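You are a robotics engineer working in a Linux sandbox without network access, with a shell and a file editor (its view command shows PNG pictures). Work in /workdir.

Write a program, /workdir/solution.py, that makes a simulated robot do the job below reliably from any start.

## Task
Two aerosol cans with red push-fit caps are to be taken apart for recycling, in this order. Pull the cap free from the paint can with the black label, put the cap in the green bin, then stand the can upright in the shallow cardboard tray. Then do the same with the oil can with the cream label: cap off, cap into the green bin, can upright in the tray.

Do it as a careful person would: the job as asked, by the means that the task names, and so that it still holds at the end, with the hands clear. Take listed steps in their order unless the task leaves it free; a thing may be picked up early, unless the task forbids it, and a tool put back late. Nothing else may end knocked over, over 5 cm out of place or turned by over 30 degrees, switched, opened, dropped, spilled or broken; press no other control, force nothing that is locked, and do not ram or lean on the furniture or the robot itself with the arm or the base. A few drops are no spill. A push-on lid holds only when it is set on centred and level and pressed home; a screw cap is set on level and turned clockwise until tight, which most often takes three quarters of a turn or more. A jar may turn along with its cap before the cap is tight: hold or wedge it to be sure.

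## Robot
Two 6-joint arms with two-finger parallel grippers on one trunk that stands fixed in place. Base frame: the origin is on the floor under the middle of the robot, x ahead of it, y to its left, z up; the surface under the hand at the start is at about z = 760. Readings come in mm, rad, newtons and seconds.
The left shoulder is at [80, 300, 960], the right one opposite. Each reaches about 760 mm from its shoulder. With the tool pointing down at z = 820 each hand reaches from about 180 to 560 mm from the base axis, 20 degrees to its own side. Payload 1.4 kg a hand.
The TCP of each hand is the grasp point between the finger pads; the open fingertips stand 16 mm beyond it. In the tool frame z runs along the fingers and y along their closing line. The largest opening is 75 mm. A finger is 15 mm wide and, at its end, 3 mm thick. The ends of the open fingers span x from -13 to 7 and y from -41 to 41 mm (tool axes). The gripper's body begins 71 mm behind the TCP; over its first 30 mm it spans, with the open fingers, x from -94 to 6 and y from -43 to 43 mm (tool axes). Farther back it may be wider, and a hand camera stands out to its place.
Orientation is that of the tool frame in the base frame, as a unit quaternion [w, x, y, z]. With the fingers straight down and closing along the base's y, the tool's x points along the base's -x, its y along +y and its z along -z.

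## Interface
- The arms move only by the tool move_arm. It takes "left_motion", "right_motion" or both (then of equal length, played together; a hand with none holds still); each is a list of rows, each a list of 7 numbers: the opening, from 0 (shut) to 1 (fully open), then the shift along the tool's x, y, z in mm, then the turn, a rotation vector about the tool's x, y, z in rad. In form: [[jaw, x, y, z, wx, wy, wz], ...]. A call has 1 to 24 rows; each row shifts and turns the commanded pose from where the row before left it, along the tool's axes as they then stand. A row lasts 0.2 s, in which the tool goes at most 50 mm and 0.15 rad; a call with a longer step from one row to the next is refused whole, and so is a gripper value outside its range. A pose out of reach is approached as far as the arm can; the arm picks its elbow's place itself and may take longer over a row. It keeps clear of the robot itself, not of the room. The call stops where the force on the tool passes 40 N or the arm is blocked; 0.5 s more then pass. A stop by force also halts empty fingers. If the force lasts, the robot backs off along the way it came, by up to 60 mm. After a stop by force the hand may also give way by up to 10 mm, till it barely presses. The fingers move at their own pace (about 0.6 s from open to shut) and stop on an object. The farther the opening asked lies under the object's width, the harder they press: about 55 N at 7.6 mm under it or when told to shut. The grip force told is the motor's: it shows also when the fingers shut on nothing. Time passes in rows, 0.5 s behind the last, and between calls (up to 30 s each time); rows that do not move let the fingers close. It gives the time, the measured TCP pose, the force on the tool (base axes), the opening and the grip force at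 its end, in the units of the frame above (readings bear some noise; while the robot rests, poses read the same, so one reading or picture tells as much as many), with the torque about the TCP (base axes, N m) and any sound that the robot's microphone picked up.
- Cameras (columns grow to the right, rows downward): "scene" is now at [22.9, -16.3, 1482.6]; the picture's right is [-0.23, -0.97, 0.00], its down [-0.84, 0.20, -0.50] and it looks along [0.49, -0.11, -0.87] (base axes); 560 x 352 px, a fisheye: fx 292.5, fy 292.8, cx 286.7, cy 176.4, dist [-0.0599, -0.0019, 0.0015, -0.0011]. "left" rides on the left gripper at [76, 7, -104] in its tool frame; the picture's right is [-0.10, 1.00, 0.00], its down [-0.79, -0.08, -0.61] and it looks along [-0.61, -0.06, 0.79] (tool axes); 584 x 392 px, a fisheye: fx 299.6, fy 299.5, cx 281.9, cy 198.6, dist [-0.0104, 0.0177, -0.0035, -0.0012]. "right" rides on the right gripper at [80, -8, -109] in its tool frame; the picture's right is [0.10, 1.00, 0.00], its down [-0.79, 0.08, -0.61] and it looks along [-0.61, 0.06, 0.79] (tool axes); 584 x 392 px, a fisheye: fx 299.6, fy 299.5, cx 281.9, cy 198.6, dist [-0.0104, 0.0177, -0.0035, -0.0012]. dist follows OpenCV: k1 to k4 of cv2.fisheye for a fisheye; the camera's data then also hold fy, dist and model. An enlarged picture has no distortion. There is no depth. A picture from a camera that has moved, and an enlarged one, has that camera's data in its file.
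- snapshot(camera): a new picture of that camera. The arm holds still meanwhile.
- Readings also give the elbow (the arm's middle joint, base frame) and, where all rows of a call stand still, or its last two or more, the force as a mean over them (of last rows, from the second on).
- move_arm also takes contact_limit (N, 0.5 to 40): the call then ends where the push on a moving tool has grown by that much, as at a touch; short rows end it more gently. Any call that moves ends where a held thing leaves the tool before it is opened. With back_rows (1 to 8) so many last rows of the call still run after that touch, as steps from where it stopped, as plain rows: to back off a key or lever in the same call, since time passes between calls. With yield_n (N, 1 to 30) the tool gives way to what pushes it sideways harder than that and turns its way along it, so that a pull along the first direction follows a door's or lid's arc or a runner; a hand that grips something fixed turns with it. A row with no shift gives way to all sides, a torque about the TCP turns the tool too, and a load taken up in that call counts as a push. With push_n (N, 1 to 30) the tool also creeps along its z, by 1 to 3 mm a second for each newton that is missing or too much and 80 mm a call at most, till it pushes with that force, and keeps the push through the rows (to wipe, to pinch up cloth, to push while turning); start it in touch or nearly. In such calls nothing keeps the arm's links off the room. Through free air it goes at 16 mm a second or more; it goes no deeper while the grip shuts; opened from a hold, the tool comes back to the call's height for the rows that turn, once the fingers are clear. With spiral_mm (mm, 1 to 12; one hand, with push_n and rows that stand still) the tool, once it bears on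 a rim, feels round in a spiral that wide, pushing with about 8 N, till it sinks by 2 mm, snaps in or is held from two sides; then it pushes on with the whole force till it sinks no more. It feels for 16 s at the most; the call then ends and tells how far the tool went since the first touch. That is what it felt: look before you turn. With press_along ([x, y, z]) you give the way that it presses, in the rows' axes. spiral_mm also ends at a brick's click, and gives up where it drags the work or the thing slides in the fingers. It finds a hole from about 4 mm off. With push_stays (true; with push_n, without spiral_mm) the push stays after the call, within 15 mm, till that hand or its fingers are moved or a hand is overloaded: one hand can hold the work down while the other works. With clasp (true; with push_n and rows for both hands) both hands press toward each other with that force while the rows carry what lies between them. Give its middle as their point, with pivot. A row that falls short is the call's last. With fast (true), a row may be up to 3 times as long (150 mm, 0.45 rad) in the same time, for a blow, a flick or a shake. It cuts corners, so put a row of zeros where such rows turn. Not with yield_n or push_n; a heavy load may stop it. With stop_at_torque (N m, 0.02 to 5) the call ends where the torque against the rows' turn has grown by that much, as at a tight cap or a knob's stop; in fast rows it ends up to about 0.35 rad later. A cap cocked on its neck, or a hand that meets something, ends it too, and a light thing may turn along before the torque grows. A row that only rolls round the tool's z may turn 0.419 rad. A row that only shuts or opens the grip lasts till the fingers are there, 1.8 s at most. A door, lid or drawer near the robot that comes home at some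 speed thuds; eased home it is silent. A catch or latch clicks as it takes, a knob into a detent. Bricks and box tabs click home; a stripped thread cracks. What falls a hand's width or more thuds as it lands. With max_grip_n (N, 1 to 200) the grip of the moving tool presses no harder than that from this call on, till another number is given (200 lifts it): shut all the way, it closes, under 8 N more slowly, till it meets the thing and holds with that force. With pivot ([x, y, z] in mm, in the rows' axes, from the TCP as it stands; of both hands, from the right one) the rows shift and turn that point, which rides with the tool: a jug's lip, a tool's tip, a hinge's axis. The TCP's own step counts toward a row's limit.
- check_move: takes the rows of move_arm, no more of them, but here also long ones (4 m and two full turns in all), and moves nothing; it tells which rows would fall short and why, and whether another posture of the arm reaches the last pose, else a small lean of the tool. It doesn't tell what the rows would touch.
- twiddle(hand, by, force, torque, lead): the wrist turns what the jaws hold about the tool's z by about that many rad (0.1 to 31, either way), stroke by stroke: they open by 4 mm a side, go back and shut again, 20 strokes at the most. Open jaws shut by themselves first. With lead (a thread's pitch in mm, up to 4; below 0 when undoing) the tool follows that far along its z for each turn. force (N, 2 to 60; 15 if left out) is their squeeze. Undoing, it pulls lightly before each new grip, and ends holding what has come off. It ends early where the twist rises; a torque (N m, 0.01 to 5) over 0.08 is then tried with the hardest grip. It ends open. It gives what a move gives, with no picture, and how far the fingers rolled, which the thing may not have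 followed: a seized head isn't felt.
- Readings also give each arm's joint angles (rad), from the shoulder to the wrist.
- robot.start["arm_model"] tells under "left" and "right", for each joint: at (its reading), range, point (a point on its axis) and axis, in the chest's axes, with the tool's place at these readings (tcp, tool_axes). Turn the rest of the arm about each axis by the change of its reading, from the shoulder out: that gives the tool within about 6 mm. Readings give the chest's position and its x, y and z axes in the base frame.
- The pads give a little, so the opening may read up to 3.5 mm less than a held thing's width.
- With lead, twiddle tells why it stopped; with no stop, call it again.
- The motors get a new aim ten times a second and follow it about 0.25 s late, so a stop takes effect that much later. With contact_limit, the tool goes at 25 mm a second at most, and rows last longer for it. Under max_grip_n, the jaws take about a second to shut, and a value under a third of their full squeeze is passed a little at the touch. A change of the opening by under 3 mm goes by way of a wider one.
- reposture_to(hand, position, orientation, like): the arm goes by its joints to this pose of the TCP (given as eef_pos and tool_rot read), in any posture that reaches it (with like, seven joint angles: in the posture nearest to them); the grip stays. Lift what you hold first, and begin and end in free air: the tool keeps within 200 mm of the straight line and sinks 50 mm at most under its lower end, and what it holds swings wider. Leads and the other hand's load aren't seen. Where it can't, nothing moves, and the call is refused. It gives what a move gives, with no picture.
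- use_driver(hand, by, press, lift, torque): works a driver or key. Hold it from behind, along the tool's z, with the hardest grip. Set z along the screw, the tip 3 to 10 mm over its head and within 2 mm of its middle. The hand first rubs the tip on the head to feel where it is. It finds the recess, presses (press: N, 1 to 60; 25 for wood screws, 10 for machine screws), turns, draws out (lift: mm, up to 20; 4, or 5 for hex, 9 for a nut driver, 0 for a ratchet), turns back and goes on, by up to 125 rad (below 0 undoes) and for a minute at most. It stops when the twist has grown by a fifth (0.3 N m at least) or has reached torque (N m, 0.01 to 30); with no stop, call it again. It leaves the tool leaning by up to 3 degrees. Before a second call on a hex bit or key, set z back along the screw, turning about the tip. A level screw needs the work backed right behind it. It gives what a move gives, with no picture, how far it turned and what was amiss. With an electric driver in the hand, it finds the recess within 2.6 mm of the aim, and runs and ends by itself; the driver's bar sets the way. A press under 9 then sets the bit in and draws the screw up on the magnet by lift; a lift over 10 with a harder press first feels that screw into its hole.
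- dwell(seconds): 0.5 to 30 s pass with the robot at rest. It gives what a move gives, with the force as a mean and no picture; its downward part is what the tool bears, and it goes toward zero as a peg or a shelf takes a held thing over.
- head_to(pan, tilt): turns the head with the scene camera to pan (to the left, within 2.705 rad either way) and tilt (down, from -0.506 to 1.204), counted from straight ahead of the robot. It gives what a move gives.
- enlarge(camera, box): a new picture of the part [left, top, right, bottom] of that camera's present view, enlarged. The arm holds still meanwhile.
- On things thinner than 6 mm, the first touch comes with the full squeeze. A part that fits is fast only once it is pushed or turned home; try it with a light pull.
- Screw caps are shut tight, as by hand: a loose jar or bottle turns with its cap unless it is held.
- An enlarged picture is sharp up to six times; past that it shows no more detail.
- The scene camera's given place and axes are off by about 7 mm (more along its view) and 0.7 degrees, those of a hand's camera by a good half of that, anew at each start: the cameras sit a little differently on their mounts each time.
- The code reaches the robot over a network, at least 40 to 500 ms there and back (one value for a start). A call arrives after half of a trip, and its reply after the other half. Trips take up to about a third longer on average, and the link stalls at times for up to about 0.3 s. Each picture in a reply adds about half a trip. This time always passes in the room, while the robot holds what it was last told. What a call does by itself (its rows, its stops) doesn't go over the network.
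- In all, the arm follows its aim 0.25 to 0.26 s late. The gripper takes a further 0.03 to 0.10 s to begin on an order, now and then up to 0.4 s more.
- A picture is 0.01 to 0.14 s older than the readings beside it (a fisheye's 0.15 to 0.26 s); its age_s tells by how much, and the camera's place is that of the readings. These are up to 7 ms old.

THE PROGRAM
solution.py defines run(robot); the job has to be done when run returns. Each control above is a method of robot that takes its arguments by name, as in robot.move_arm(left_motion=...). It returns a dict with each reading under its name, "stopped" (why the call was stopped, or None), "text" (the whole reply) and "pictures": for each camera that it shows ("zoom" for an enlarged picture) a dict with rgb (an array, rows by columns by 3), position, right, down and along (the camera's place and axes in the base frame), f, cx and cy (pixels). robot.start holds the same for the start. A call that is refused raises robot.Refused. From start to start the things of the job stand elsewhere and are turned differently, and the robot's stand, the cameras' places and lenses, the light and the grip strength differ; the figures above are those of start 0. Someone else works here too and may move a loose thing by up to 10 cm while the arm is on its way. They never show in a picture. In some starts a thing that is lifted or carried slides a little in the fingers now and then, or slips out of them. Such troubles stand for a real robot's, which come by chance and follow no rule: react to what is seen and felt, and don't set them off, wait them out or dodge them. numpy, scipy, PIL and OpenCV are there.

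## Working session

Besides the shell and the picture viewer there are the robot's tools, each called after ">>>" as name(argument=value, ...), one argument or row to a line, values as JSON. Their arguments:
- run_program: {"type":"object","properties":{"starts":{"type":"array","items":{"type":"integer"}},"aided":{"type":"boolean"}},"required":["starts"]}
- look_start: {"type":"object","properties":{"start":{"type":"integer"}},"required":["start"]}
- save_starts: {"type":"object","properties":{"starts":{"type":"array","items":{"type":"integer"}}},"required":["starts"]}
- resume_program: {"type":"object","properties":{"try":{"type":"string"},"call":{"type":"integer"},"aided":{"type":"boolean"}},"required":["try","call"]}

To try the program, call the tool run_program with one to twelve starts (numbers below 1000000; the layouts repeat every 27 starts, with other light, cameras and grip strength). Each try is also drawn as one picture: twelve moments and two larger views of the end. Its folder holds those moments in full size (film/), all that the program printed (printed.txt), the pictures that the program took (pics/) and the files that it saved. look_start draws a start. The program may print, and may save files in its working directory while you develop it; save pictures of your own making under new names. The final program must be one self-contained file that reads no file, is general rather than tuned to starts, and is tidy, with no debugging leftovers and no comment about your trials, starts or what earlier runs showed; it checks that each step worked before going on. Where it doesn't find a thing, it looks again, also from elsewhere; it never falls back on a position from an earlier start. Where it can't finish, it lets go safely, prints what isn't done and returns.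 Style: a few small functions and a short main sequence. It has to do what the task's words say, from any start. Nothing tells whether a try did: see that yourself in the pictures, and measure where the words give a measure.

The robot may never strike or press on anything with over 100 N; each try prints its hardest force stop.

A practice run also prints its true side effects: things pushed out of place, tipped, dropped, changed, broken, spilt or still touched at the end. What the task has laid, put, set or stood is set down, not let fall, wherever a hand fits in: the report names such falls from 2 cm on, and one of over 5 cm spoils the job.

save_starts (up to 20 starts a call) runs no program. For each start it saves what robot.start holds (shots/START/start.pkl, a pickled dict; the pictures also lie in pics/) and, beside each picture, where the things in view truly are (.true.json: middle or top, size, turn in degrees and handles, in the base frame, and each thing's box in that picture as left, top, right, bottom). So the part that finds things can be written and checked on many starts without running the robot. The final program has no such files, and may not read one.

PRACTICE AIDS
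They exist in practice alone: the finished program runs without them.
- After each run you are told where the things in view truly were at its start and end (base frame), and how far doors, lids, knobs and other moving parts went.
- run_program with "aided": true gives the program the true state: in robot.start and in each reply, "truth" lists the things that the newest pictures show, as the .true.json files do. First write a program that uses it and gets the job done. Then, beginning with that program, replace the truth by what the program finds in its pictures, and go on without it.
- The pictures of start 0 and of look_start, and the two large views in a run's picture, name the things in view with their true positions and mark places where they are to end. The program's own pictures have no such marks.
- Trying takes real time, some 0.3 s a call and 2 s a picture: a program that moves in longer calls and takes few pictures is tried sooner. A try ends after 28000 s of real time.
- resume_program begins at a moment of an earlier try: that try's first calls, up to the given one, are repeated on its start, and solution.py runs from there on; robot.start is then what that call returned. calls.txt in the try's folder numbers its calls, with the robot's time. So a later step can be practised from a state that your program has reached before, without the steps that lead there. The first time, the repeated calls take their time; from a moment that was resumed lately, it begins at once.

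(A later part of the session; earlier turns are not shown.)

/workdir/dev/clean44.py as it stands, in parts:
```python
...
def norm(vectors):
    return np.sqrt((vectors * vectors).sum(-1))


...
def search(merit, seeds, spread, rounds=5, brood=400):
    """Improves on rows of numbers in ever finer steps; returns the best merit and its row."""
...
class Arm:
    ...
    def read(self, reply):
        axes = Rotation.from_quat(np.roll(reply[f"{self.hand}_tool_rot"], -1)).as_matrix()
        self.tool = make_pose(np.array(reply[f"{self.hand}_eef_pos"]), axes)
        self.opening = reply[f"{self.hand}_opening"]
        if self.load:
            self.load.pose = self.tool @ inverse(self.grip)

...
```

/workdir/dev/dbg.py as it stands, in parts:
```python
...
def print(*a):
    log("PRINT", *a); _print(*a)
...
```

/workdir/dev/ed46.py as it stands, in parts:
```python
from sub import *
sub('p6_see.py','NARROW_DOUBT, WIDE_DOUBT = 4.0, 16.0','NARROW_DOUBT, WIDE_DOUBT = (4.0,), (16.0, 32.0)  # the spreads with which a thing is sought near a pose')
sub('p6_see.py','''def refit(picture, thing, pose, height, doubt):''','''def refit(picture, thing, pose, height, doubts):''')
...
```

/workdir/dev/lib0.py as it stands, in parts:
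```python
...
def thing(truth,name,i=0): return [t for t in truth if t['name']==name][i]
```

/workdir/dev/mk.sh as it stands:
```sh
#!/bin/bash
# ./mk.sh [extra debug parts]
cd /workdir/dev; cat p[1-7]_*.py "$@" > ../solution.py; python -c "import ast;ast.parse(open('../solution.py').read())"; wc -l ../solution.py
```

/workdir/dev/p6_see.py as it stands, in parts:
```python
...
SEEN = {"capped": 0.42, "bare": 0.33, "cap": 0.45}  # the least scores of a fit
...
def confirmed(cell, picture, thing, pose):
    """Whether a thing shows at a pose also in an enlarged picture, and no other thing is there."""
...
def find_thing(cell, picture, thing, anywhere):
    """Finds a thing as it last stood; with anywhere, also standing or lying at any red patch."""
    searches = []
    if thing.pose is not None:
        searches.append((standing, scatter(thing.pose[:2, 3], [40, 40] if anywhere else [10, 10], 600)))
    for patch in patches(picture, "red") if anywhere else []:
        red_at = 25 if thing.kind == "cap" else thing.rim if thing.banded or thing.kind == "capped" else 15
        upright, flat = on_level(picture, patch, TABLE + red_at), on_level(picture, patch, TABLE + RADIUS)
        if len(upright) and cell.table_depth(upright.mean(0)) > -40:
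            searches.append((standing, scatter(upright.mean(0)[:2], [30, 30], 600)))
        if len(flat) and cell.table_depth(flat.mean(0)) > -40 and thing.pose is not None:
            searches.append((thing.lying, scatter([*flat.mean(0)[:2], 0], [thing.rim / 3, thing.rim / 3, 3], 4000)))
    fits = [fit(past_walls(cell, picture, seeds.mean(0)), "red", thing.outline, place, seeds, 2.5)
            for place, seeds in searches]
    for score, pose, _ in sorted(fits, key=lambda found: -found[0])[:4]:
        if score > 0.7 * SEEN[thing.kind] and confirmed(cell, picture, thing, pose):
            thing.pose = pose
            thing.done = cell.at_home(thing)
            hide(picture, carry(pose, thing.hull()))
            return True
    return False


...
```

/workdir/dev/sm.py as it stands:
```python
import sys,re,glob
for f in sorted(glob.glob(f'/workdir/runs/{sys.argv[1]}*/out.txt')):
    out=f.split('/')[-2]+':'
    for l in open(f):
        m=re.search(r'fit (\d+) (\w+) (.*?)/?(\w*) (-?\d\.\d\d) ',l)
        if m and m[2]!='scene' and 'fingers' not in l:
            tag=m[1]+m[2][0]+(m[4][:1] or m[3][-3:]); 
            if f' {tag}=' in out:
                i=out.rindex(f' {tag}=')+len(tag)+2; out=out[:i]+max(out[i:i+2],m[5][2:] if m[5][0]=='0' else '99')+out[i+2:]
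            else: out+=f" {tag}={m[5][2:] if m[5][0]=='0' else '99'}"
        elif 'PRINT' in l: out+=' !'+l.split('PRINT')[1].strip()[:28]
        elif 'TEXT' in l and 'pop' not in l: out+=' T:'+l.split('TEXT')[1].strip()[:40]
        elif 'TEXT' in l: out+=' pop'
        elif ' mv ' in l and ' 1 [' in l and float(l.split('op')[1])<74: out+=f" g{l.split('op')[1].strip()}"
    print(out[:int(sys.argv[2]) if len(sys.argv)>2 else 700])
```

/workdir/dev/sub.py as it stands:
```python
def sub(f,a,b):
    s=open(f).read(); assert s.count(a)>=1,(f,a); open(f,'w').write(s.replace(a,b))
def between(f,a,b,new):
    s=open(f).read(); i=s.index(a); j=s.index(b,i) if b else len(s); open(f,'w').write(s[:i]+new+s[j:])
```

>>> run_program(
  starts=[4320,4323,4324,4325,4327,4329,4330,4331,4332,4333,4335,4345],
  aided=true,
)

```text
start 4320: the program ran to its end; ended at 440 s after 182 calls; force stops 0; side effects: none; picture: runs/047_start4320/film.png
truly, at the start (base frame, mm): spray can middle [431.0, -304.0, 849.0], turned -13.0 degrees; lid middle [431.0, -304.0, 933.0], turned -13.0 degrees; bin green top [442.0, -6.0, 764.0], turned 174.0 degrees; small cardboard tray middle [792.0, -72.0, 796.0], turned -76.0 degrees; penetrating oil can middle [443.0, 337.0, 841.0], turned -128.0 degrees; lid middle [443.0, 337.0, 913.0], turned -128.0 degrees; parts bin middle [442.0, -6.0, 822.0], turned 174.0 degrees
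truly, at the end (base frame, mm): spray can middle [690.0, -204.0, 853.0], turned -71.0 degrees; lid middle [417.0, 64.0, 790.0], turned -46.0 degrees; bin green top [442.0, -6.0, 764.0], turned 174.0 degrees; small cardboard tray middle [792.0, -72.0, 796.0], turned -76.0 degrees; penetrating oil can middle [680.0, 16.0, 845.0], turned -161.0 degrees; lid middle [409.0, -37.0, 787.0], turned -139.0 degrees
Both caps are in the bin and both cans stand in the tray.

start 4323: the program ran to its end; ended at 498 s after 189 calls; force stops 0; side effects: none; picture: runs/047_start4323/film.png
truly, at the start (base frame, mm): spray can middle [490.0, -426.0, 849.0], turned 175.0 degrees; lid middle [490.0, -426.0, 933.0], turned 175.0 degrees; bin green top [359.0, -134.0, 764.0], turned 161.0 degrees; small cardboard tray middle [776.0, -143.0, 796.0], turned -10.0 degrees; penetrating oil can middle [461.0, 182.0, 841.0], turned 43.0 degrees; lid middle [461.0, 182.0, 913.0], turned 43.0 degrees; parts bin middle [359.0, -134.0, 822.0], turned 161.0 degrees
truly, at the end (base frame, mm): spray can middle [668.0, -227.0, 853.0], turned 166.0 degrees; lid middle [347.0, -66.0, 790.0], turned 115.0 degrees; bin green top [359.0, -134.0, 764.0], turned 161.0 degrees; small cardboard tray middle [776.0, -143.0, 796.0], turned -10.0 degrees; penetrating oil can middle [674.0, 3.0, 845.0], turned 47.0 degrees; lid middle [316.0, -157.0, 787.0], turned 42.0 degrees
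Both caps are in the bin and both cans stand in the tray.

start 4324: the program ran to its end; ended at 447 s after 191 calls; force stops 0; side effects: none; picture: runs/047_start4324/film.png
truly, at the start (base frame, mm): spray can middle [374.0, -166.0, 849.0], turned -25.0 degrees; lid middle [374.0, -166.0, 933.0], turned -25.0 degrees; bin green top [390.0, 113.0, 764.0], turned 180.0 degrees; small cardboard tray middle [750.0, 100.0, 796.0], turned -90.0 degrees; penetrating oil can middle [502.0, 309.0, 841.0], turned -168.0 degrees; lid middle [502.0, 309.0, 913.0], turned -168.0 degrees; parts bin middle [390.0, 113.0, 822.0], turned 180.0 degrees
truly, at the end (base frame, mm): spray can middle [650.0, -53.0, 853.0], turned -70.0 degrees; lid middle [362.0, 191.0, 790.0], turned -75.0 degrees; small cardboard tray middle [750.0, 100.0, 796.0], turned -90.0 degrees; penetrating oil can middle [630.0, 210.0, 845.0], turned -156.0 degrees; lid middle [357.0, 101.0, 787.0], turned -171.0 degrees
Both caps are in the bin and both cans stand in the tray.

start 4325: the program ran to its end; ended at 432 s after 188 calls; force stops 0; side effects: none; picture: runs/047_start4325/film.png
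truly, at the start (base frame, mm): spray can middle [491.0, -541.0, 849.0], turned 62.0 degrees; lid middle [491.0, -541.0, 933.0], turned 62.0 degrees; bin green top [416.0, -173.0, 764.0], turned -5.0 degrees; small cardboard tray middle [781.0, -177.0, 796.0], turned 170.0 degrees; penetrating oil can middle [541.0, 153.0, 841.0], turned -36.0 degrees; lid middle [541.0, 153.0, 913.0], turned -36.0 degrees
truly, at the end (base frame, mm): spray can middle [661.0, -253.0, 853.0], turned 109.0 degrees; lid middle [392.0, -106.0, 790.0], turned 53.0 degrees; bin green top [418.0, -172.0, 764.0], turned -5.0 degrees; small cardboard tray middle [781.0, -177.0, 796.0], turned 170.0 degrees; penetrating oil can middle [655.0, -97.0, 845.0], turned -143.0 degrees; lid middle [383.0, -194.0, 787.0], turned -84.0 degrees
Both caps are in the bin and both cans stand in the tray.

start 4327: the program ran to its end; ended at 441 s after 179 calls; force stops 0; side effects: none; picture: runs/047_start4327/film.png
truly, at the start (base frame, mm): spray can middle [680.0, 139.0, 849.0], turned -73.0 degrees; lid middle [680.0, 139.0, 933.0], turned -73.0 degrees; bin green top [402.0, 306.0, 764.0], turned 45.0 degrees; small cardboard tray middle [656.0, 536.0, 796.0], turned -57.0 degrees; penetrating oil can middle [206.0, 566.0, 841.0], turned -3.0 degrees; lid middle [206.0, 566.0, 913.0], turned -3.0 degrees; parts bin middle [402.0, 306.0, 822.0], turned 45.0 degrees
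truly, at the end (base frame, mm): spray can middle [582.0, 603.0, 853.0], turned -29.0 degrees; lid middle [324.0, 332.0, 790.0], turned -36.0 degrees; small cardboard tray middle [656.0, 536.0, 796.0], turned -57.0 degrees; penetrating oil can middle [641.0, 436.0, 845.0], turned -46.0 degrees; lid middle [409.0, 253.0, 787.0], turned 4.0 degrees
Both caps are in the bin and both cans stand in the tray.

start 4329: the program ran to its end; ended at 461 s after 181 calls; force stops 0; side effects: none; picture: runs/047_start4329/film.png
truly, at the start (base frame, mm): spray can middle [487.0, -458.0, 849.0], turned 40.0 degrees; lid middle [487.0, -458.0, 933.0], turned 40.0 degrees; bin green top [405.0, -114.0, 764.0], turned 171.0 degrees; small cardboard tray middle [761.0, -85.0, 796.0], turned -88.0 degrees; penetrating oil can middle [387.0, 106.0, 841.0], turned 171.0 degrees; lid middle [387.0, 106.0, 913.0], turned 171.0 degrees; parts bin middle [405.0, -114.0, 822.0], turned 171.0 degrees
truly, at the end (base frame, mm): spray can middle [651.0, -241.0, 853.0], turned 60.0 degrees; lid middle [416.0, -68.0, 797.0], turned 70.0 degrees; bin green top [405.0, -114.0, 764.0], turned 170.0 degrees; small cardboard tray middle [761.0, -85.0, 796.0], turned -88.0 degrees; penetrating oil can middle [664.0, 30.0, 845.0], turned -166.0 degrees; lid middle [366.0, -167.0, 801.0], turned -153.0 degrees
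Both caps are in the bin and both cans stand in the tray.

start 4330: the program ran to its end; ended at 456 s after 186 calls; force stops 0; side effects: none; picture: runs/047_start4330/film.png
truly, at the start (base frame, mm): spray can middle [395.0, -459.0, 849.0], turned 36.0 degrees; lid middle [395.0, -459.0, 933.0], turned 36.0 degrees; bin green top [380.0, -239.0, 764.0], turned 178.0 degrees; small cardboard tray middle [710.0, -39.0, 796.0], turned -5.0 degrees; penetrating oil can middle [425.0, 55.0, 841.0], turned -41.0 degrees; lid middle [425.0, 55.0, 913.0], turned -41.0 degrees; parts bin middle [380.0, -239.0, 822.0], turned 178.0 degrees
truly, at the end (base frame, mm): spray can middle [603.0, -147.0, 853.0], turned 75.0 degrees; lid middle [355.0, -180.0, 790.0], turned 8.0 degrees; bin green top [382.0, -238.0, 764.0], turned 178.0 degrees; small cardboard tray middle [710.0, -39.0, 796.0], turned -5.0 degrees; penetrating oil can middle [610.0, -33.0, 845.0], turned -86.0 degrees; lid middle [345.0, -277.0, 787.0], turned -79.0 degrees
Both caps are in the bin and both cans stand in the tray.

start 4331: the program ran to its end; ended at 437 s after 178 calls; force stops 0; side effects: none; picture: runs/047_start4331/film.png
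truly, at the start (base frame, mm): spray can middle [364.0, -223.0, 849.0], turned 25.0 degrees; lid middle [364.0, -223.0, 933.0], turned 25.0 degrees; bin green top [390.0, 133.0, 764.0], turned 9.0 degrees; small cardboard tray middle [754.0, 19.0, 796.0], turned 73.0 degrees; penetrating oil can middle [501.0, 397.0, 841.0], turned 19.0 degrees; lid middle [501.0, 397.0, 913.0], turned 19.0 degrees; parts bin middle [390.0, 133.0, 822.0], turned 9.0 degrees
truly, at the end (base frame, mm): spray can middle [618.0, -39.0, 853.0], turned -15.0 degrees; lid middle [349.0, 204.0, 790.0], turned -26.0 degrees; bin green top [390.0, 134.0, 764.0], turned 8.0 degrees; small cardboard tray middle [754.0, 19.0, 796.0], turned 73.0 degrees; penetrating oil can middle [660.0, 170.0, 845.0], turned -22.0 degrees; lid middle [357.0, 114.0, 787.0], turned 2.0 degrees
Both caps are in the bin and both cans stand in the tray.

start 4332: the program ran to its end; ended at 476 s after 192 calls; force stops 0; side effects: none; picture: runs/047_start4332/film.png
truly, at the start (base frame, mm): spray can middle [536.0, -138.0, 849.0], turned -110.0 degrees; lid middle [536.0, -138.0, 933.0], turned -110.0 degrees; bin green top [420.0, 88.0, 764.0], turned -19.0 degrees; small cardboard tray middle [740.0, 163.0, 796.0], turned -90.0 degrees; penetrating oil can middle [459.0, 427.0, 841.0], turned -97.0 degrees; lid middle [459.0, 427.0, 913.0], turned -97.0 degrees; parts bin middle [420.0, 88.0, 822.0], turned -19.0 degrees
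truly, at the end (base frame, mm): spray can middle [598.0, 274.0, 853.0], turned -42.0 degrees; lid middle [444.0, 150.0, 797.0], turned -130.0 degrees; bin green top [420.0, 88.0, 764.0], turned -19.0 degrees; small cardboard tray middle [740.0, 163.0, 796.0], turned -90.0 degrees; penetrating oil can middle [605.0, 138.0, 845.0], turned -155.0 degrees; lid middle [376.0, 72.0, 787.0], turned -136.0 degrees
Both caps are in the bin and both cans stand in the tray.

start 4333: the program ran to its end; ended at 465 s after 194 calls; force stops 0; side effects: none; picture: runs/047_start4333/film.png
truly, at the start (base frame, mm): spray can middle [414.0, -401.0, 849.0], turned -39.0 degrees; lid middle [414.0, -401.0, 933.0], turned -39.0 degrees; bin green top [435.0, -121.0, 764.0], turned 169.0 degrees; small cardboard tray middle [802.0, -152.0, 796.0], turned -91.0 degrees; penetrating oil can middle [498.0, 199.0, 841.0], turned -100.0 degrees; lid middle [498.0, 199.0, 913.0], turned -100.0 degrees; parts bin middle [435.0, -121.0, 822.0], turned 169.0 degrees
truly, at the end (base frame, mm): spray can middle [689.0, -240.0, 853.0], turned 0.0 degrees; lid middle [411.0, -51.0, 790.0], turned -70.0 degrees; bin green top [435.0, -121.0, 764.0], turned 169.0 degrees; small cardboard tray middle [802.0, -152.0, 796.0], turned -91.0 degrees; penetrating oil can middle [676.0, -27.0, 845.0], turned -105.0 degrees; lid middle [393.0, -172.0, 787.0], turned -73.0 degrees
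Both caps are in the bin and both cans stand in the tray.

start 4335: the program ran to its end; ended at 417 s after 183 calls; force stops 0; side effects: none; picture: runs/047_start4335/film.png
truly, at the start (base frame, mm): spray can middle [411.0, -249.0, 849.0], turned 47.0 degrees; lid middle [411.0, -249.0, 933.0], turned 47.0 degrees; bin green top [378.0, 50.0, 764.0], turned 0.0 degrees; small cardboard tray middle [706.0, -16.0, 796.0], turned 101.0 degrees; penetrating oil can middle [428.0, 333.0, 841.0], turned -9.0 degrees; lid middle [428.0, 333.0, 913.0], turned -9.0 degrees; parts bin middle [378.0, 50.0, 822.0], turned 0.0 degrees
truly, at the end (base frame, mm): spray can middle [629.0, -142.0, 853.0], turned 21.0 degrees; lid middle [345.0, 109.0, 790.0], turned 9.0 degrees; bin green top [379.0, 51.0, 764.0], turned 0.0 degrees; small cardboard tray middle [706.0, -16.0, 796.0], turned 101.0 degrees; penetrating oil can middle [606.0, 68.0, 845.0], turned -68.0 degrees; lid middle [343.0, 19.0, 787.0], turned -19.0 degrees
Both caps are in the bin and both cans stand in the tray.

start 4345: the program ran to its end; ended at 423 s after 185 calls; force stops 0; side effects: none; picture: runs/047_start4345/film.png
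truly, at the start (base frame, mm): spray can middle [480.0, -367.0, 849.0], turned -45.0 degrees; lid middle [480.0, -367.0, 933.0], turned -45.0 degrees; bin green top [443.0, -50.0, 764.0], turned 0.0 degrees; small cardboard tray middle [787.0, -52.0, 796.0], turned -24.0 degrees; penetrating oil can middle [556.0, 281.0, 841.0], turned 95.0 degrees; lid middle [556.0, 281.0, 913.0], turned 95.0 degrees; parts bin middle [443.0, -50.0, 822.0], turned 0.0 degrees
truly, at the end (base frame, mm): spray can middle [653.0, -102.0, 853.0], turned 20.0 degrees; lid middle [448.0, -100.0, 796.0], turned -69.0 degrees; bin green top [443.0, -50.0, 764.0], turned 0.0 degrees; small cardboard tray middle [787.0, -52.0, 796.0], turned -25.0 degrees; penetrating oil can middle [729.0, 115.0, 845.0], turned 130.0 degrees; lid middle [407.0, -12.0, 787.0], turned 93.0 degrees
Both caps are in the bin and both cans stand in the tray.
```

>>> run_program(
  starts=[810021,810022,810024,810026,810016,270001,270002,270006,54008,54014,54017,54019],
  aided=true,
)

```text
start 810021: the program ran to its end; ended at 443 s after 186 calls; force stops 0; side effects: none; picture: runs/048_start810021/film.png
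truly, at the start (base frame, mm): spray can middle [515.0, -90.0, 849.0], turned 99.0 degrees; lid middle [515.0, -90.0, 933.0], turned 99.0 degrees; bin green top [400.0, 157.0, 764.0], turned 0.0 degrees; small cardboard tray middle [690.0, 157.0, 796.0], turned -90.0 degrees; penetrating oil can middle [318.0, 476.0, 841.0], turned -11.0 degrees; lid middle [318.0, 476.0, 913.0], turned -11.0 degrees; parts bin middle [400.0, 157.0, 822.0], turned 0.0 degrees
truly, at the end (base frame, mm): spray can middle [650.0, 262.0, 853.0], turned 118.0 degrees; lid middle [368.0, 219.0, 790.0], turned 99.0 degrees; small cardboard tray middle [690.0, 157.0, 796.0], turned -90.0 degrees; penetrating oil can middle [608.0, 65.0, 845.0], turned -112.0 degrees; lid middle [376.0, 136.0, 787.0], turned -64.0 degrees
Both caps are in the bin and both cans stand in the tray.

start 810022: the program ran to its end; ended at 434 s after 190 calls; force stops 0; side effects: none; picture: runs/048_start810022/film.png
truly, at the start (base frame, mm): spray can middle [464.0, -359.0, 849.0], turned 155.0 degrees; lid middle [464.0, -359.0, 933.0], turned 155.0 degrees; bin green top [430.0, 33.0, 764.0], turned 6.0 degrees; small cardboard tray middle [784.0, -26.0, 796.0], turned 72.0 degrees; penetrating oil can middle [506.0, 281.0, 841.0], turned 166.0 degrees; lid middle [506.0, 281.0, 913.0], turned 166.0 degrees; parts bin middle [430.0, 33.0, 822.0], turned 6.0 degrees
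truly, at the end (base frame, mm): spray can middle [704.0, -132.0, 853.0], turned -171.0 degrees; lid middle [400.0, -30.0, 790.0], turned 175.0 degrees; bin green top [430.0, 33.0, 764.0], turned 6.0 degrees; small cardboard tray middle [784.0, -26.0, 796.0], turned 72.0 degrees; penetrating oil can middle [695.0, 119.0, 845.0], turned 151.0 degrees; lid middle [393.0, 64.0, 787.0], turned 169.0 degrees
Both caps are in the bin and both cans stand in the tray.

start 810024: the program ran to its end; ended at 439 s after 191 calls; force stops 0; side effects: none; picture: runs/048_start810024/film.png
truly, at the start (base frame, mm): spray can middle [399.0, -431.0, 849.0], turned -40.0 degrees; lid middle [399.0, -431.0, 933.0], turned -40.0 degrees; bin green top [478.0, -121.0, 764.0], turned 16.0 degrees; small cardboard tray middle [828.0, -173.0, 796.0], turned 170.0 degrees; penetrating oil can middle [550.0, 201.0, 841.0], turned -56.0 degrees; lid middle [550.0, 201.0, 913.0], turned -56.0 degrees; parts bin middle [478.0, -121.0, 822.0], turned 16.0 degrees
truly, at the end (base frame, mm): spray can middle [679.0, -267.0, 853.0], turned -37.0 degrees; lid middle [427.0, -65.0, 790.0], turned -5.0 degrees; bin green top [478.0, -121.0, 764.0], turned 16.0 degrees; small cardboard tray middle [828.0, -173.0, 796.0], turned 170.0 degrees; penetrating oil can middle [712.0, -26.0, 845.0], turned -27.0 degrees; lid middle [456.0, -165.0, 787.0], turned -16.0 degrees
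Both caps are in the bin and both cans stand in the tray.

start 810026: the program ran to its end; ended at 429 s after 186 calls; force stops 0; side effects: none; picture: runs/048_start810026/film.png
truly, at the start (base frame, mm): spray can middle [445.0, -393.0, 849.0], turned -79.0 degrees; lid middle [445.0, -393.0, 933.0], turned -79.0 degrees; bin green top [355.0, -142.0, 764.0], turned 13.0 degrees; small cardboard tray middle [761.0, -6.0, 796.0], turned 78.0 degrees; penetrating oil can middle [367.0, 209.0, 841.0], turned 19.0 degrees; lid middle [367.0, 209.0, 913.0], turned 19.0 degrees; parts bin middle [355.0, -142.0, 822.0], turned 13.0 degrees
truly, at the end (base frame, mm): spray can middle [620.0, -102.0, 853.0], turned -77.0 degrees; lid middle [307.0, -80.0, 790.0], turned -54.0 degrees; bin green top [358.0, -139.0, 764.0], turned 13.0 degrees; small cardboard tray middle [761.0, -6.0, 796.0], turned 78.0 degrees; penetrating oil can middle [669.0, 127.0, 845.0], turned 80.0 degrees; lid middle [329.0, -175.0, 787.0], turned 73.0 degrees
Both caps are in the bin and both cans stand in the tray.

start 810016: the program ran to its end; ended at 757 s after 301 calls; force stops 0; side effects: none; picture: runs/048_start810016/film.png
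truly, at the start (base frame, mm): spray can middle [337.0, -168.0, 849.0], turned 146.0 degrees; lid middle [337.0, -168.0, 933.0], turned 146.0 degrees; bin green top [533.0, 41.0, 764.0], turned 125.0 degrees; small cardboard tray middle [771.0, -204.0, 796.0], turned -139.0 degrees; penetrating oil can middle [779.0, 334.0, 841.0], turned 131.0 degrees; lid middle [779.0, 334.0, 913.0], turned 131.0 degrees; parts bin middle [533.0, 41.0, 822.0], turned 125.0 degrees
truly, at the end (base frame, mm): spray can middle [675.0, -265.0, 853.0], turned 175.0 degrees; lid middle [497.0, 57.0, 790.0], turned 112.0 degrees; small cardboard tray middle [772.0, -204.0, 796.0], turned -139.0 degrees; penetrating oil can middle [567.0, -190.0, 845.0], turned 97.0 degrees; lid middle [587.0, 91.0, 796.0], turned 33.0 degrees
the paint can slipped out of the right hand
can't find the oil can
can't find the oil can
can't find the oil can
Both caps are in the bin and both cans stand in the tray.

start 270001: the program ran to its end; ended at 512 s after 222 calls; force stops 0; side effects: none; picture: runs/048_start270001/film.png
truly, at the start (base frame, mm): spray can middle [233.0, -194.0, 849.0], turned -91.0 degrees; lid middle [233.0, -194.0, 933.0], turned -91.0 degrees; bin green top [412.0, -82.0, 764.0], turned 122.0 degrees; small cardboard tray middle [664.0, -359.0, 796.0], turned 67.0 degrees; penetrating oil can middle [663.0, 193.0, 841.0], turned -82.0 degrees; lid middle [663.0, 193.0, 913.0], turned -82.0 degrees; parts bin middle [412.0, -82.0, 822.0], turned 122.0 degrees
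truly, at the end (base frame, mm): spray can middle [706.0, -491.0, 853.0], turned -110.0 degrees; lid middle [441.0, -32.0, 790.0], turned -166.0 degrees; bin green top [412.0, -82.0, 764.0], turned 122.0 degrees; small cardboard tray middle [664.0, -359.0, 796.0], turned 67.0 degrees; penetrating oil can middle [706.0, -356.0, 845.0], turned -82.0 degrees; lid middle [363.0, -77.0, 787.0], turned -131.0 degrees
Both caps are in the bin and both cans stand in the tray.

start 270002: the program ran to its end; ended at 549 s after 230 calls; force stops 0; side effects: none; picture: runs/048_start270002/film.png
truly, at the start (base frame, mm): spray can middle [477.0, -221.0, 849.0], turned -6.0 degrees; lid middle [477.0, -221.0, 933.0], turned -6.0 degrees; bin green top [445.0, -50.0, 764.0], turned 0.0 degrees; small cardboard tray middle [819.0, -144.0, 796.0], turned -47.0 degrees; penetrating oil can middle [581.0, 230.0, 841.0], turned 51.0 degrees; lid middle [581.0, 230.0, 913.0], turned 51.0 degrees; parts bin middle [445.0, -50.0, 822.0], turned 0.0 degrees
truly, at the end (base frame, mm): spray can middle [677.0, -137.0, 853.0], turned 20.0 degrees; lid middle [453.0, 11.0, 797.0], turned -101.0 degrees; bin green top [445.0, -50.0, 764.0], turned 0.0 degrees; small cardboard tray middle [819.0, -144.0, 796.0], turned -47.0 degrees; penetrating oil can middle [748.0, -259.0, 845.0], turned 22.0 degrees; lid middle [409.0, -83.0, 787.0], turned 61.0 degrees
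the oil can slipped out of the right hand
Both caps are in the bin and both cans stand in the tray.

start 270006: the program ran to its end; ended at 556 s after 208 calls; force stops 0; side effects: none; picture: runs/048_start270006/film.png
truly, at the start (base frame, mm): spray can middle [481.0, -251.0, 849.0], turned 77.0 degrees; lid middle [481.0, -251.0, 933.0], turned 77.0 degrees; bin green top [463.0, -54.0, 764.0], turned 167.0 degrees; small cardboard tray middle [797.0, -221.0, 796.0], turned 98.0 degrees; penetrating oil can middle [589.0, 256.0, 841.0], turned 14.0 degrees; lid middle [589.0, 256.0, 913.0], turned 14.0 degrees; parts bin middle [463.0, -54.0, 822.0], turned 167.0 degrees
truly, at the end (base frame, mm): spray can middle [696.0, -333.0, 853.0], turned 69.0 degrees; lid middle [444.0, 13.0, 790.0], turned 32.0 degrees; bin green top [465.0, -57.0, 764.0], turned 167.0 degrees; small cardboard tray middle [797.0, -221.0, 796.0], turned 98.0 degrees; penetrating oil can middle [672.0, -198.0, 845.0], turned -55.0 degrees; lid middle [420.0, -101.0, 787.0], turned -9.0 degrees
Both caps are in the bin and both cans stand in the tray.

start 54008: the program ran to its end; ended at 459 s after 182 calls; force stops 0; side effects: none; picture: runs/048_start54008/film.png
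truly, at the start (base frame, mm): spray can middle [308.0, -563.0, 849.0], turned -50.0 degrees; lid middle [308.0, -563.0, 933.0], turned -50.0 degrees; bin green top [369.0, -222.0, 764.0], turned 18.0 degrees; small cardboard tray middle [777.0, -393.0, 796.0], turned 87.0 degrees; penetrating oil can middle [458.0, 12.0, 841.0], turned -121.0 degrees; lid middle [458.0, 12.0, 913.0], turned -121.0 degrees; parts bin middle [369.0, -222.0, 822.0], turned 18.0 degrees
truly, at the end (base frame, mm): spray can middle [651.0, -463.0, 853.0], turned -67.0 degrees; lid middle [313.0, -167.0, 790.0], turned 10.0 degrees; bin green top [369.0, -222.0, 764.0], turned 18.0 degrees; small cardboard tray middle [777.0, -393.0, 796.0], turned 87.0 degrees; penetrating oil can middle [670.0, -312.0, 845.0], turned -165.0 degrees; lid middle [340.0, -248.0, 787.0], turned -142.0 degrees
Both caps are in the bin and both cans stand in the tray.

start 54014: the program ran to its end; ended at 510 s after 204 calls; force stops 0; side effects: none; picture: runs/048_start54014/film.png
truly, at the start (base frame, mm): spray can middle [344.0, -201.0, 849.0], turned 155.0 degrees; lid middle [344.0, -201.0, 933.0], turned 155.0 degrees; bin green top [477.0, 78.0, 764.0], turned 123.0 degrees; small cardboard tray middle [749.0, -292.0, 796.0], turned 141.0 degrees; penetrating oil can middle [612.0, 214.0, 841.0], turned -71.0 degrees; lid middle [612.0, 214.0, 913.0], turned -71.0 degrees; parts bin middle [477.0, 78.0, 822.0], turned 123.0 degrees
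truly, at the end (base frame, mm): spray can middle [716.0, -360.0, 853.0], turned 114.0 degrees; lid middle [554.0, 93.0, 804.0], turned -70.0 degrees; small cardboard tray middle [749.0, -292.0, 796.0], turned 141.0 degrees; penetrating oil can middle [598.0, -304.0, 845.0], turned 164.0 degrees; lid middle [435.0, 91.0, 787.0], turned -120.0 degrees
Both caps are in the bin and both cans stand in the tray.

start 54017: the program ran to its end; ended at 416 s after 182 calls; force stops 0; side effects: none; picture: runs/048_start54017/film.png
truly, at the start (base frame, mm): spray can middle [570.0, -270.0, 849.0], turned -130.0 degrees; lid middle [570.0, -270.0, 933.0], turned -130.0 degrees; bin green top [401.0, -56.0, 764.0], turned 178.0 degrees; small cardboard tray middle [797.0, 54.0, 796.0], turned -162.0 degrees; penetrating oil can middle [356.0, 144.0, 841.0], turned -158.0 degrees; lid middle [356.0, 144.0, 913.0], turned -158.0 degrees; parts bin middle [401.0, -56.0, 822.0], turned 178.0 degrees
truly, at the end (base frame, mm): spray can middle [714.0, -84.0, 853.0], turned -102.0 degrees; lid middle [409.0, -5.0, 796.0], turned -112.0 degrees; small cardboard tray middle [797.0, 54.0, 796.0], turned -162.0 degrees; penetrating oil can middle [659.0, 125.0, 845.0], turned -145.0 degrees; lid middle [367.0, -78.0, 787.0], turned -126.0 degrees
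Both caps are in the bin and both cans stand in the tray.

start 54019: the program ran to its end; ended at 490 s after 186 calls; force stops 0; side effects: none; picture: runs/048_start54019/film.png
truly, at the start (base frame, mm): spray can middle [413.0, -241.0, 849.0], turned 28.0 degrees; lid middle [413.0, -241.0, 933.0], turned 28.0 degrees; small cardboard tray middle [790.0, 46.0, 796.0], turned -90.0 degrees; penetrating oil can middle [550.0, 218.0, 841.0], turned 0.0 degrees; lid middle [550.0, 218.0, 913.0], turned 0.0 degrees; parts bin middle [500.0, 46.0, 822.0], turned 0.0 degrees
truly, at the end (base frame, mm): spray can middle [669.0, -90.0, 853.0], turned 4.0 degrees; lid middle [465.0, -2.0, 790.0], turned 21.0 degrees; small cardboard tray middle [790.0, 46.0, 796.0], turned -90.0 degrees; penetrating oil can middle [651.0, 172.0, 845.0], turned 92.0 degrees; lid middle [468.0, 81.0, 787.0], turned 73.0 degrees
Both caps are in the bin and both cans stand in the tray.
```

```bash
cd /workdir/dev; python sm.py 048_start810016 1500; grep -v " mv " ../runs/048_start810016/out.txt | awk '$1>300' | cut -c1-125 | head -90
```

```text
048_start810016: 1zc=66 2zc=76 3rc=76 4rc=73 g63.7 T:['heard: thud', 'stopped in row 16 (righ !the paint can slipped out of 6zc=63 7zc=76 8rc=77 9rc=74 g63.7 10lc=52 11lc=54 12lc=54 g64.6 pop 13rbin=98 15rb=55 16rb=65 g63.7 19zb=55 20zc=76 21lc=67 22lc=59 g64.0 23rc=55 24rc=52 g64.6 pop 25lbin=97 27lb=55 28lb=47 g64.0 31zb=39 34zb=08 36zb=32 38zb=07 !can't find the oil can 40zb=39 45zb=07 !can't find the oil can 47zb=40 50zb=08 53zb=08 !can't find the oil can 55zb=39 56zb=49 !Both caps are in the bin and
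 310.3 withdraw left
 311.9 withdraw right
 313.5 survey
 324.4   fit 18 scene green bin/ 0.75 [529.9  45.1  34.6  -1.3]
 324.4   fit 18 scene green bin/ 0.75 [530.4  45.1  34.7  -1.8]
 324.4   fit 18 scene tray/ 0.56 [ 756.1 -200.5   41.2    5.3]
 324.4   fit 18 scene tray/ 0.56 [ 755.7 -200.4   41.2    5.6]
 324.4   fit 18 scene paint can/bare 0.44 [ 671.  -264.7]
 324.4   fit 19 zoom paint can/bare 0.55 [ 1.8 -2.8 -4.1  0.6 -0.8]
 324.4   fit 19 zoom paint can/bare 0.54 [ 0.9 -2.5 -3.2  0.6 -0.8]
 324.4   fit 19 scene oil can/capped 0.63 [782.4 342.3]
 324.4   fit 20 zoom oil can/capped 0.76 [ 1.7  0.3 -4.1  0.1  0.6]
 324.4   fit 20 zoom oil can/capped 0.76 [ 1.5  0.2 -3.9  0.2  0.6]
 324.4 grasp left oil can [786. 342. 915.]p-0 [  4.   0. 155.]p-0
 340.2   fit 21 left oil can/capped 0.67 [ 10.2  -7.7 -11.    2.2   0.7]
 340.2   fit 21 left oil can/capped 0.67 [  9.9  -7.7 -11.2   2.5   0.9]
 340.2   fit 21 left oil can/capped 0.67 [  9.8  -7.7 -11.3   2.1   0.9]
 340.2   fit 21 left oil can/capped 0.67 [  8.6  -7.4 -12.    1.8   1.6]
 344.9   fit 22 left oil can/capped 0.59 [-4.1  2.9  1.4 -0.1 -0.2]
 344.9   fit 22 left oil can/capped 0.59 [-3.9  2.8  1.6 -0.1 -0.4]
 354.8   WEIGH [8.3 8.9]
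 365.4 grasp right oil can [381. -63. 955.]p5 [ 4.  0. 29.]p-0
 375.3   fit 23 right fingers 0.52 [ 2.5  3.2 -2.1]
 375.3   fit 23 right oil can/capped 0.55 [-5.8 13.1 15.  -0.9 -0. ]
 375.3   fit 23 right oil can/capped 0.55 [-6.2 13.  14.8 -1.   0. ]
 375.3   fit 23 right oil can/capped 0.55 [-5.5 13.2 15.2 -0.9 -0. ]
 375.3   fit 23 right oil can/capped 0.55 [-5.7 13.2 15.2 -1.  -0.1]
 379.8   fit 24 right fingers 0.54 [ 2.6  3.3 -2.4]
 379.8   fit 24 right oil can/capped 0.52 [ 1.2 -0.6  0.9 -0.2  0.8]
 379.8   fit 24 right oil can/capped 0.52 [ 1.2 -0.5  0.9 -0.2  0.7]
 386.6 pull_cap oil can oil can's cap
 389.2    TEXT ['heard: pop']
 391.2 put_in_bin left [566. 100. 800.]p63
 404.0   fit 25 left green bin/ 0.97 [ 5.1  3.6 -3.7 -1.5  0.1  2.1]
 404.0   fit 25 left green bin/ 0.54 [-15.8 -10.7  -5.2  -1.5  -0.3   1.6]
 406.9 set_down left [572. 103. 796.]p63
 427.7 hand_over right
 442.7 grasp left oil can [ 370.  -50. 1044.]p14 [  4.   0. 109.]p15
 453.5   fit 27 left oil can/bare 0.55 [ 5.6  5.7 -3.8 -2.  -4.1]
 453.5   fit 27 left oil can/bare 0.55 [ 5.5  5.7 -3.7 -2.  -4. ]
 453.5   fit 27 left oil can/bare 0.51 [  5.5   5.5  -3.7  -4.9 -24.5]
 453.5   fit 27 left oil can/bare 0.54 [ 6.1  5.6 -3.3 -1.8 -4.8]
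 459.6   fit 28 left oil can/bare 0.47 [-3.3  2.1 -1.9 -0.1  3.1]
 459.6   fit 28 left oil can/bare 0.47 [-3.2  2.2 -2.  -0.1  3. ]
 494.0   fit 29 scene tray/ 0.56 [ 760.1 -196.6   41.2    5.7]
 494.0   fit 29 scene tray/ 0.56 [ 760.9 -196.9   41.1    5.2]
 494.0 stand left [ 595. -188.  876.]p15
 494.0 set_down left [ 595. -188.  876.]p15
 522.1 withdraw left
 525.0 withdraw right
 526.6 survey
 539.2   fit 30 scene green bin/ 0.70 [535.1  48.7  34.7  -2. ]
 539.2   fit 30 scene green bin/ 0.70 [535.5  48.6  34.8  -2.2]
 539.2   fit 30 scene tray/ 0.55 [ 761.3 -196.9   41.2    5.1]
 539.2   fit 30 scene tray/ 0.55 [ 761.3 -197.1   41.2    5.2]
 539.2   fit 30 scene paint can/bare 0.24 [ 675.9 -261.1]
 539.2   fit 31 zoom paint can/bare 0.39 [ 0.  -0.9 -2.3  1.8 -0.7]
 539.2   fit 31 zoom paint can/bare 0.39 [ 0.8 -1.2 -3.1  1.9 -0.6]
 539.2   fit 31 scene oil can/bare 0.17 [ 572.1 -194.5]
 539.2   fit 31 scene oil can/bare 0.18 [ 568.6 -194. ]
 539.2   fit 31 scene oil can/bare 0.54 [556.6  84.2  -2.8]
 553.7   fit 32 scene oil can/bare 0.23 [ 556.7 -181.6]
 553.7   fit 32 scene oil can/bare 0.19 [538.3  93.9  -3. ]
 558.5   fit 33 scene oil can/bare 0.19 [ 575.6 -194.3]
 558.5   fit 33 scene oil can/bare 0.19 [ 570.1 -193.9]
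 558.5   fit 33 scene oil can/bare 0.25 [664.9  70.   -2.9]
 558.5   fit 34 zoom oil can/bare 0.08 [-1.7  0.4 -0.9  0.4 -1. ]
 558.5   fit 34 zoom oil can/bare 0.08 [-1.9  0.2 -0.9  0.4 -1.1]
 582.9   fit 35 scene oil can/bare 0.20 [ 554.6 -181.7]
 582.9   fit 35 scene oil can/bare 0.24 [538.   65.9]
 582.9   fit 35 scene oil can/bare 0.34 [569.4  93.6  -0.3]
 582.9   fit 36 zoom oil can/bare 0.32 [-18.3   0.5  -6.2   0.6   2.2]
 582.9   fit 36 zoom oil can/bare 0.32 [-16.7   0.4  -8.1   0.7   2.5]
 588.9   fit 37 scene oil can/bare 0.17 [ 573.7 -196.2]
 588.9   fit 37 scene oil can/bare 0.17 [ 570.9 -196.3]
 588.9   fit 37 scene oil can/bare 0.32 [667.7  67.8   3.4]
 588.9   fit 38 zoom oil can/bare 0.07 [ 0.2 -0.8 -0.5  0.2 -1.2]
 588.9   fit 38 zoom oil can/bare 0.07 [-0.2 -1.  -0.3  0.2 -0.9]
 588.9 PRINT can't find the oil can
 593.2 withdraw left
 594.8 withdraw right
 596.4 survey
 612.0   fit 39 scene green bin/ 0.70 [534.6  48.4  34.8  -1.6]
 612.0   fit 39 scene green bin/ 0.70 [534.9  48.5  35.   -1.8]
 612.0   fit 39 scene tray/ 0.55 [ 761.8 -196.9   41.1    4.8]
 612.0   fit 39 scene tray/ 0.55 [ 761.7 -196.9   41.2    5.1]
 612.0   fit 39 scene paint can/bare 0.27 [ 674.8 -260.7]
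 612.0   fit 40 zoom paint can/bare 0.39 [ 2.  -2.7 -2.8  0.9 -1. ]
 612.0   fit 40 zoom paint can/bare 0.39 [ 1.5 -2.3 -2.4  1.1 -0.9]
 612.0   fit 40 scene oil can/bare 0.16 [ 572.1 -195.2]
```

View /workdir/runs/048_start810016/film.png

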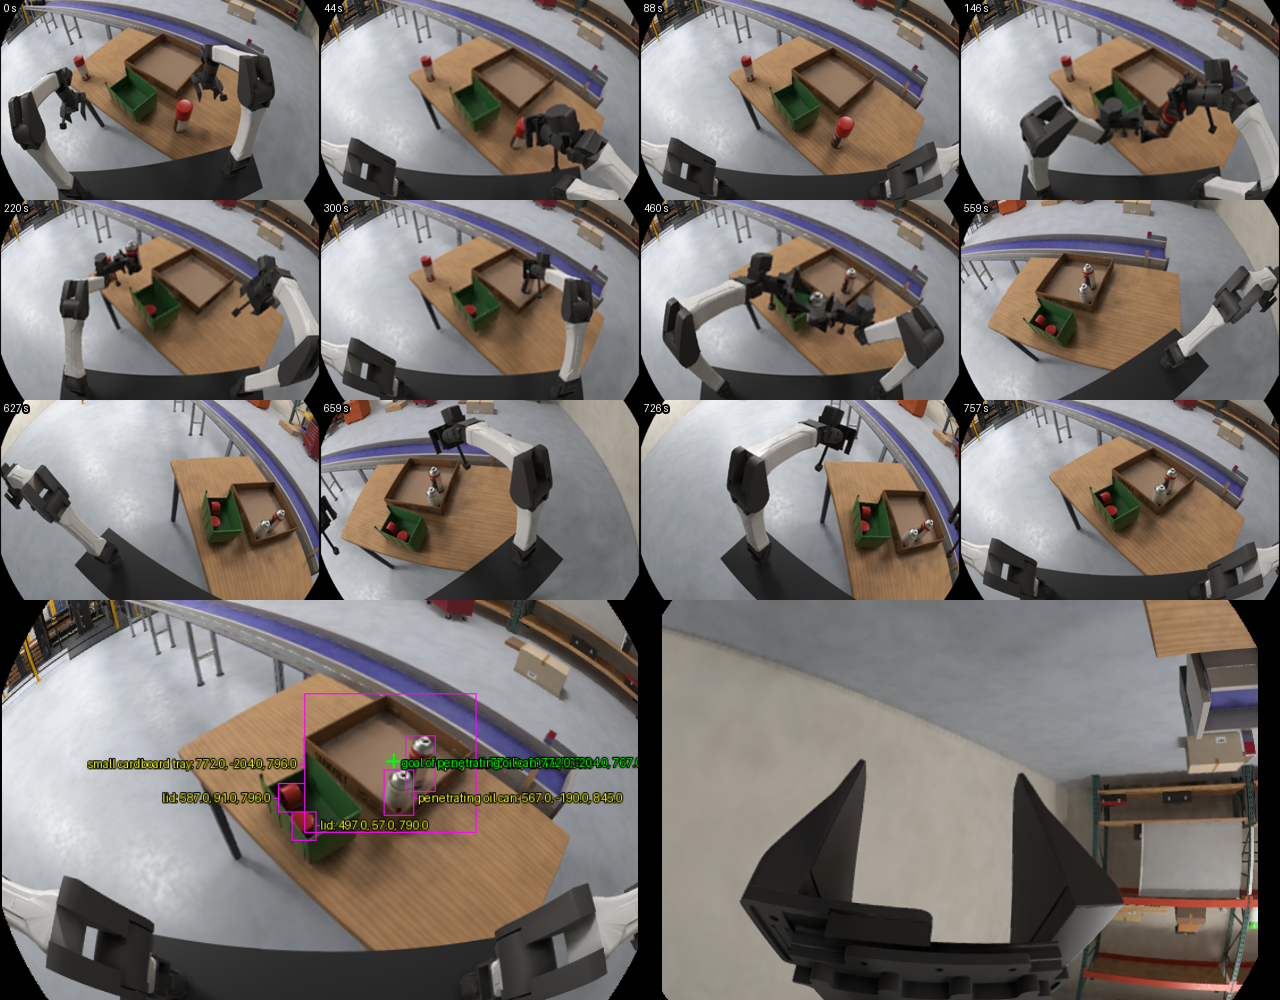

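```bash
cd /workdir/dev; python - <<'EOF'
from sub import *
sub('p6_see.py','''        if score > 0.7 * SEEN[thing.kind] and confirmed(cell, picture, thing, pose):''','''        if score > (0.7 if anywhere else 0.4) * SEEN[thing.kind] and confirmed(cell, picture, thing, pose):''')
EOF
cat > t_s7.py <<'EOF'
import glob,re,numpy as np
rows=[];bins=[]
for f in sorted(glob.glob('/workdir/runs/0[2-4]*/out.txt')):
    L=open(f).read().split('\n')
    for i,l in enumerate(L):
        n=re.search(r'fit (\d+) (left|right) green bin/ (-?\d\.\d\d) \[(.*)\]',l)
        if n and float(n[3])>.7: bins.append((f.split('/')[-2],float(n[3]),np.array(n[4].replace('-',' -').split(),float)))
        m=re.search(r'grasp (\w+) (.*?) \[(.*?)\]p(-?\d+) \[(.*?)\]',l)
        if not m: continue
        z=float(m[3].split()[2]); g=float(m[5].split()[2])
        if z-g>=785: continue
        fits=[]
        for k in L[i+1:i+12]:
            n=re.search(r'fit (\d+) (left|right) .*can/(capped) (-?\d\.\d\d) \[(.*)\]',k)
            if n and (not fits or fits[0][0]==n[1]): fits.append((n[1],n[3],float(n[4]),np.array(n[5].replace('-',' -').split(),float)))
        if fits:
            b=max(fits,key=lambda x:x[2]); rows.append((f.split('/')[-2],b[0],b[2],b[3]))
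a=np.array([r[3] for r in rows]); print(len(rows),a.mean(0).round(1),a.std(0).round(1))
for r in sorted(rows,key=lambda r:-np.linalg.norm(r[3][:2]))[:8]: print('   ',r)
for r in sorted(rows,key=lambda r:r[2])[:4]: print('  low',r)
for r in sorted(bins,key=lambda r:-np.linalg.norm(r[2][:2]))[:5]: print('  bin',r)
EOF
python t_s7.py; grep -h PRINT ../runs/0[2-4]*/out.txt | sed 's/.*PRINT//' | sort | uniq -c | sort -rn | head -30; cat x_move.py
```

```text
222 [ 7.9 -2.8  1.2  0.4 -2.5] [10.8  9.2  9.8  3.2  5.4]
    ('025_start1', '3', 0.84, array([-55.6, -17.9,  -0.6,   1.5,   3.8]))
    ('025_start20', '3', 0.88, array([48.9, -0.3,  1.9, -0.4, -1.3]))
    ('029_start1088', '7', 0.58, array([ 22.9, -34.3,  -3.6,  21.4,  10. ]))
    ('029_start1088', '3', 0.65, array([ 25.7, -31.5,   7.6,  17.6,   7. ]))
    ('028_start1087', '7', 0.99, array([39.3, 10.3, 13.3,  1.3, -3. ]))
    ('028_start1087', '3', 0.97, array([39. ,  5.5, 12.9,  0.4, -1.4]))
    ('030_start1087', '3', 0.97, array([37.9,  4.9, 12.9,  0.5, -1.6]))
    ('030_start1087', '7', 0.97, array([37.9,  4.8, 13. ,  0.2, -2.9]))
  low ('023_start22', '17', 0.16, array([  4.3, -27.6,  16.3,   4.8,   7.5]))
  low ('025_start18', '3', 0.22, array([ 11.6,  30. , -15.1,   6.5, -17.8]))
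  low ('023_start22', '8', 0.57, array([-15.4,  -7.8,  10. ,  -3. ,   9.7]))
  low ('023_start22', '13', 0.57, array([-7.3, -4.6, 37.8, -2.1,  8.3]))
  bin ('048_start54008', 0.75, array([-17.7,  44. ,  -5.4,  -2.5,  -0.4,  -1.2]))
  bin ('047_start4331', 0.81, array([-24.4,  34.8,   4.7,  -0.8,   3.8,  -0.2]))
  bin ('048_start270001', 0.77, array([-37.5, -19.7,  -6.1,   3. ,  -0.1,   2.7]))
  bin ('047_start4335', 0.71, array([ 1.3, 42.1, -5.9, -1.4,  0.1,  0.2]))
  bin ('025_start20', 0.8, array([-11.1,  40.1,   0.8,   0.1,   2. ,   0.7]))
     80  Both caps are in the bin and both cans stand in the tray.
     31  the oil can did not come to rest where it should
     28  forced
     23  can't find the oil can
     22  no free hand can grip the paint can
     15  the paint can is not where it was
     14  the paint can slipped out of the right hand
     14  no free place on the table for the oil can's cap
     11  can't find the paint can's cap
      9  the right hand is held up by something
      9  can't find the paint can
      7  no free hand can grip the oil can
      5  Not done: the paint can is not in the tray, the oil can is not in the tray, the oil can's cap is not in the green bin
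      4  the tray is not where it was
      4  the oil can slipped out of the right hand
      4  Not done: the oil can is not in the tray
      3  the paint can slipped out of the left hand
      3  the paint can is not where it seemed to be
      3  the oil can slipped out of the left hand
      3  forced stand
      3  forced sight_bin
      3  forced grasp
      3  Not done: the paint can is not in the tray, the paint can's cap is not in the green bin, the oil can is not in the tray, the oil can's cap is not in the green bin
      2  the right arm stopped: stopped in row 1 (right hand): the force on the tool passed its limit at 40 N (the readings are from after the stop); the commanded pose is now the measured one
      2  the oil can's cap did not come to rest where it should
      2  no free place on the table for the paint can
      2  Not done: the oil can is not in the tray, the oil can's cap is not in the green bin
      1  the right hand missed the paint can
      1  the right arm stopped: stopped in row 5 (right hand): the force on the tool passed its limit at 40 N (the readings are from after the stop); the commanded pose is now the measured one
      1  the paint can's cap slipped out of the right hand


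SCEN = TABLE_OF_SCENARIOS
SIG = SIGNATURES
_survey, _n = survey, [0]
def survey(cell):
    _survey(cell); _n[0] += 1
    sig = np.r_[cell.robot.start["left_eef_pos"], cell.robot.start["right_eef_pos"]]
    for k, what, dx, dy in SCEN[min(SCEN, key=lambda s: norm(np.array(SIG[s]) - sig))]:
        if k == _n[0]:
            thing = dict(paint=cell.jobs[0][0], oil=cell.jobs[1][0], bin=cell.bin, tray=cell.tray)[what]
            thing.pose = shift(dx, dy) @ thing.pose; log("PRINT believed place shifted", what, dx, dy)
_recycle = recycle
def recycle(cell, can, cap):
    if can is cell.jobs[1][0]: raise Exception("first can done")
    return _recycle(cell, can, cap)
```

```bash
cd /workdir/dev; ./mk.sh; mkdir -p bak49; cp p?_*.py ../solution.py bak49/; awk 'length>120{print FILENAME": "FNR}' ../solution.py; grep -n -i "debug\|open(\|pickle\|truth\|start [0-9]" ../solution.py; md5sum ../solution.py
```

```text
1517 ../solution.py
4c6386fc82783a54b3db2e27b7c1ba21  ../solution.py
```

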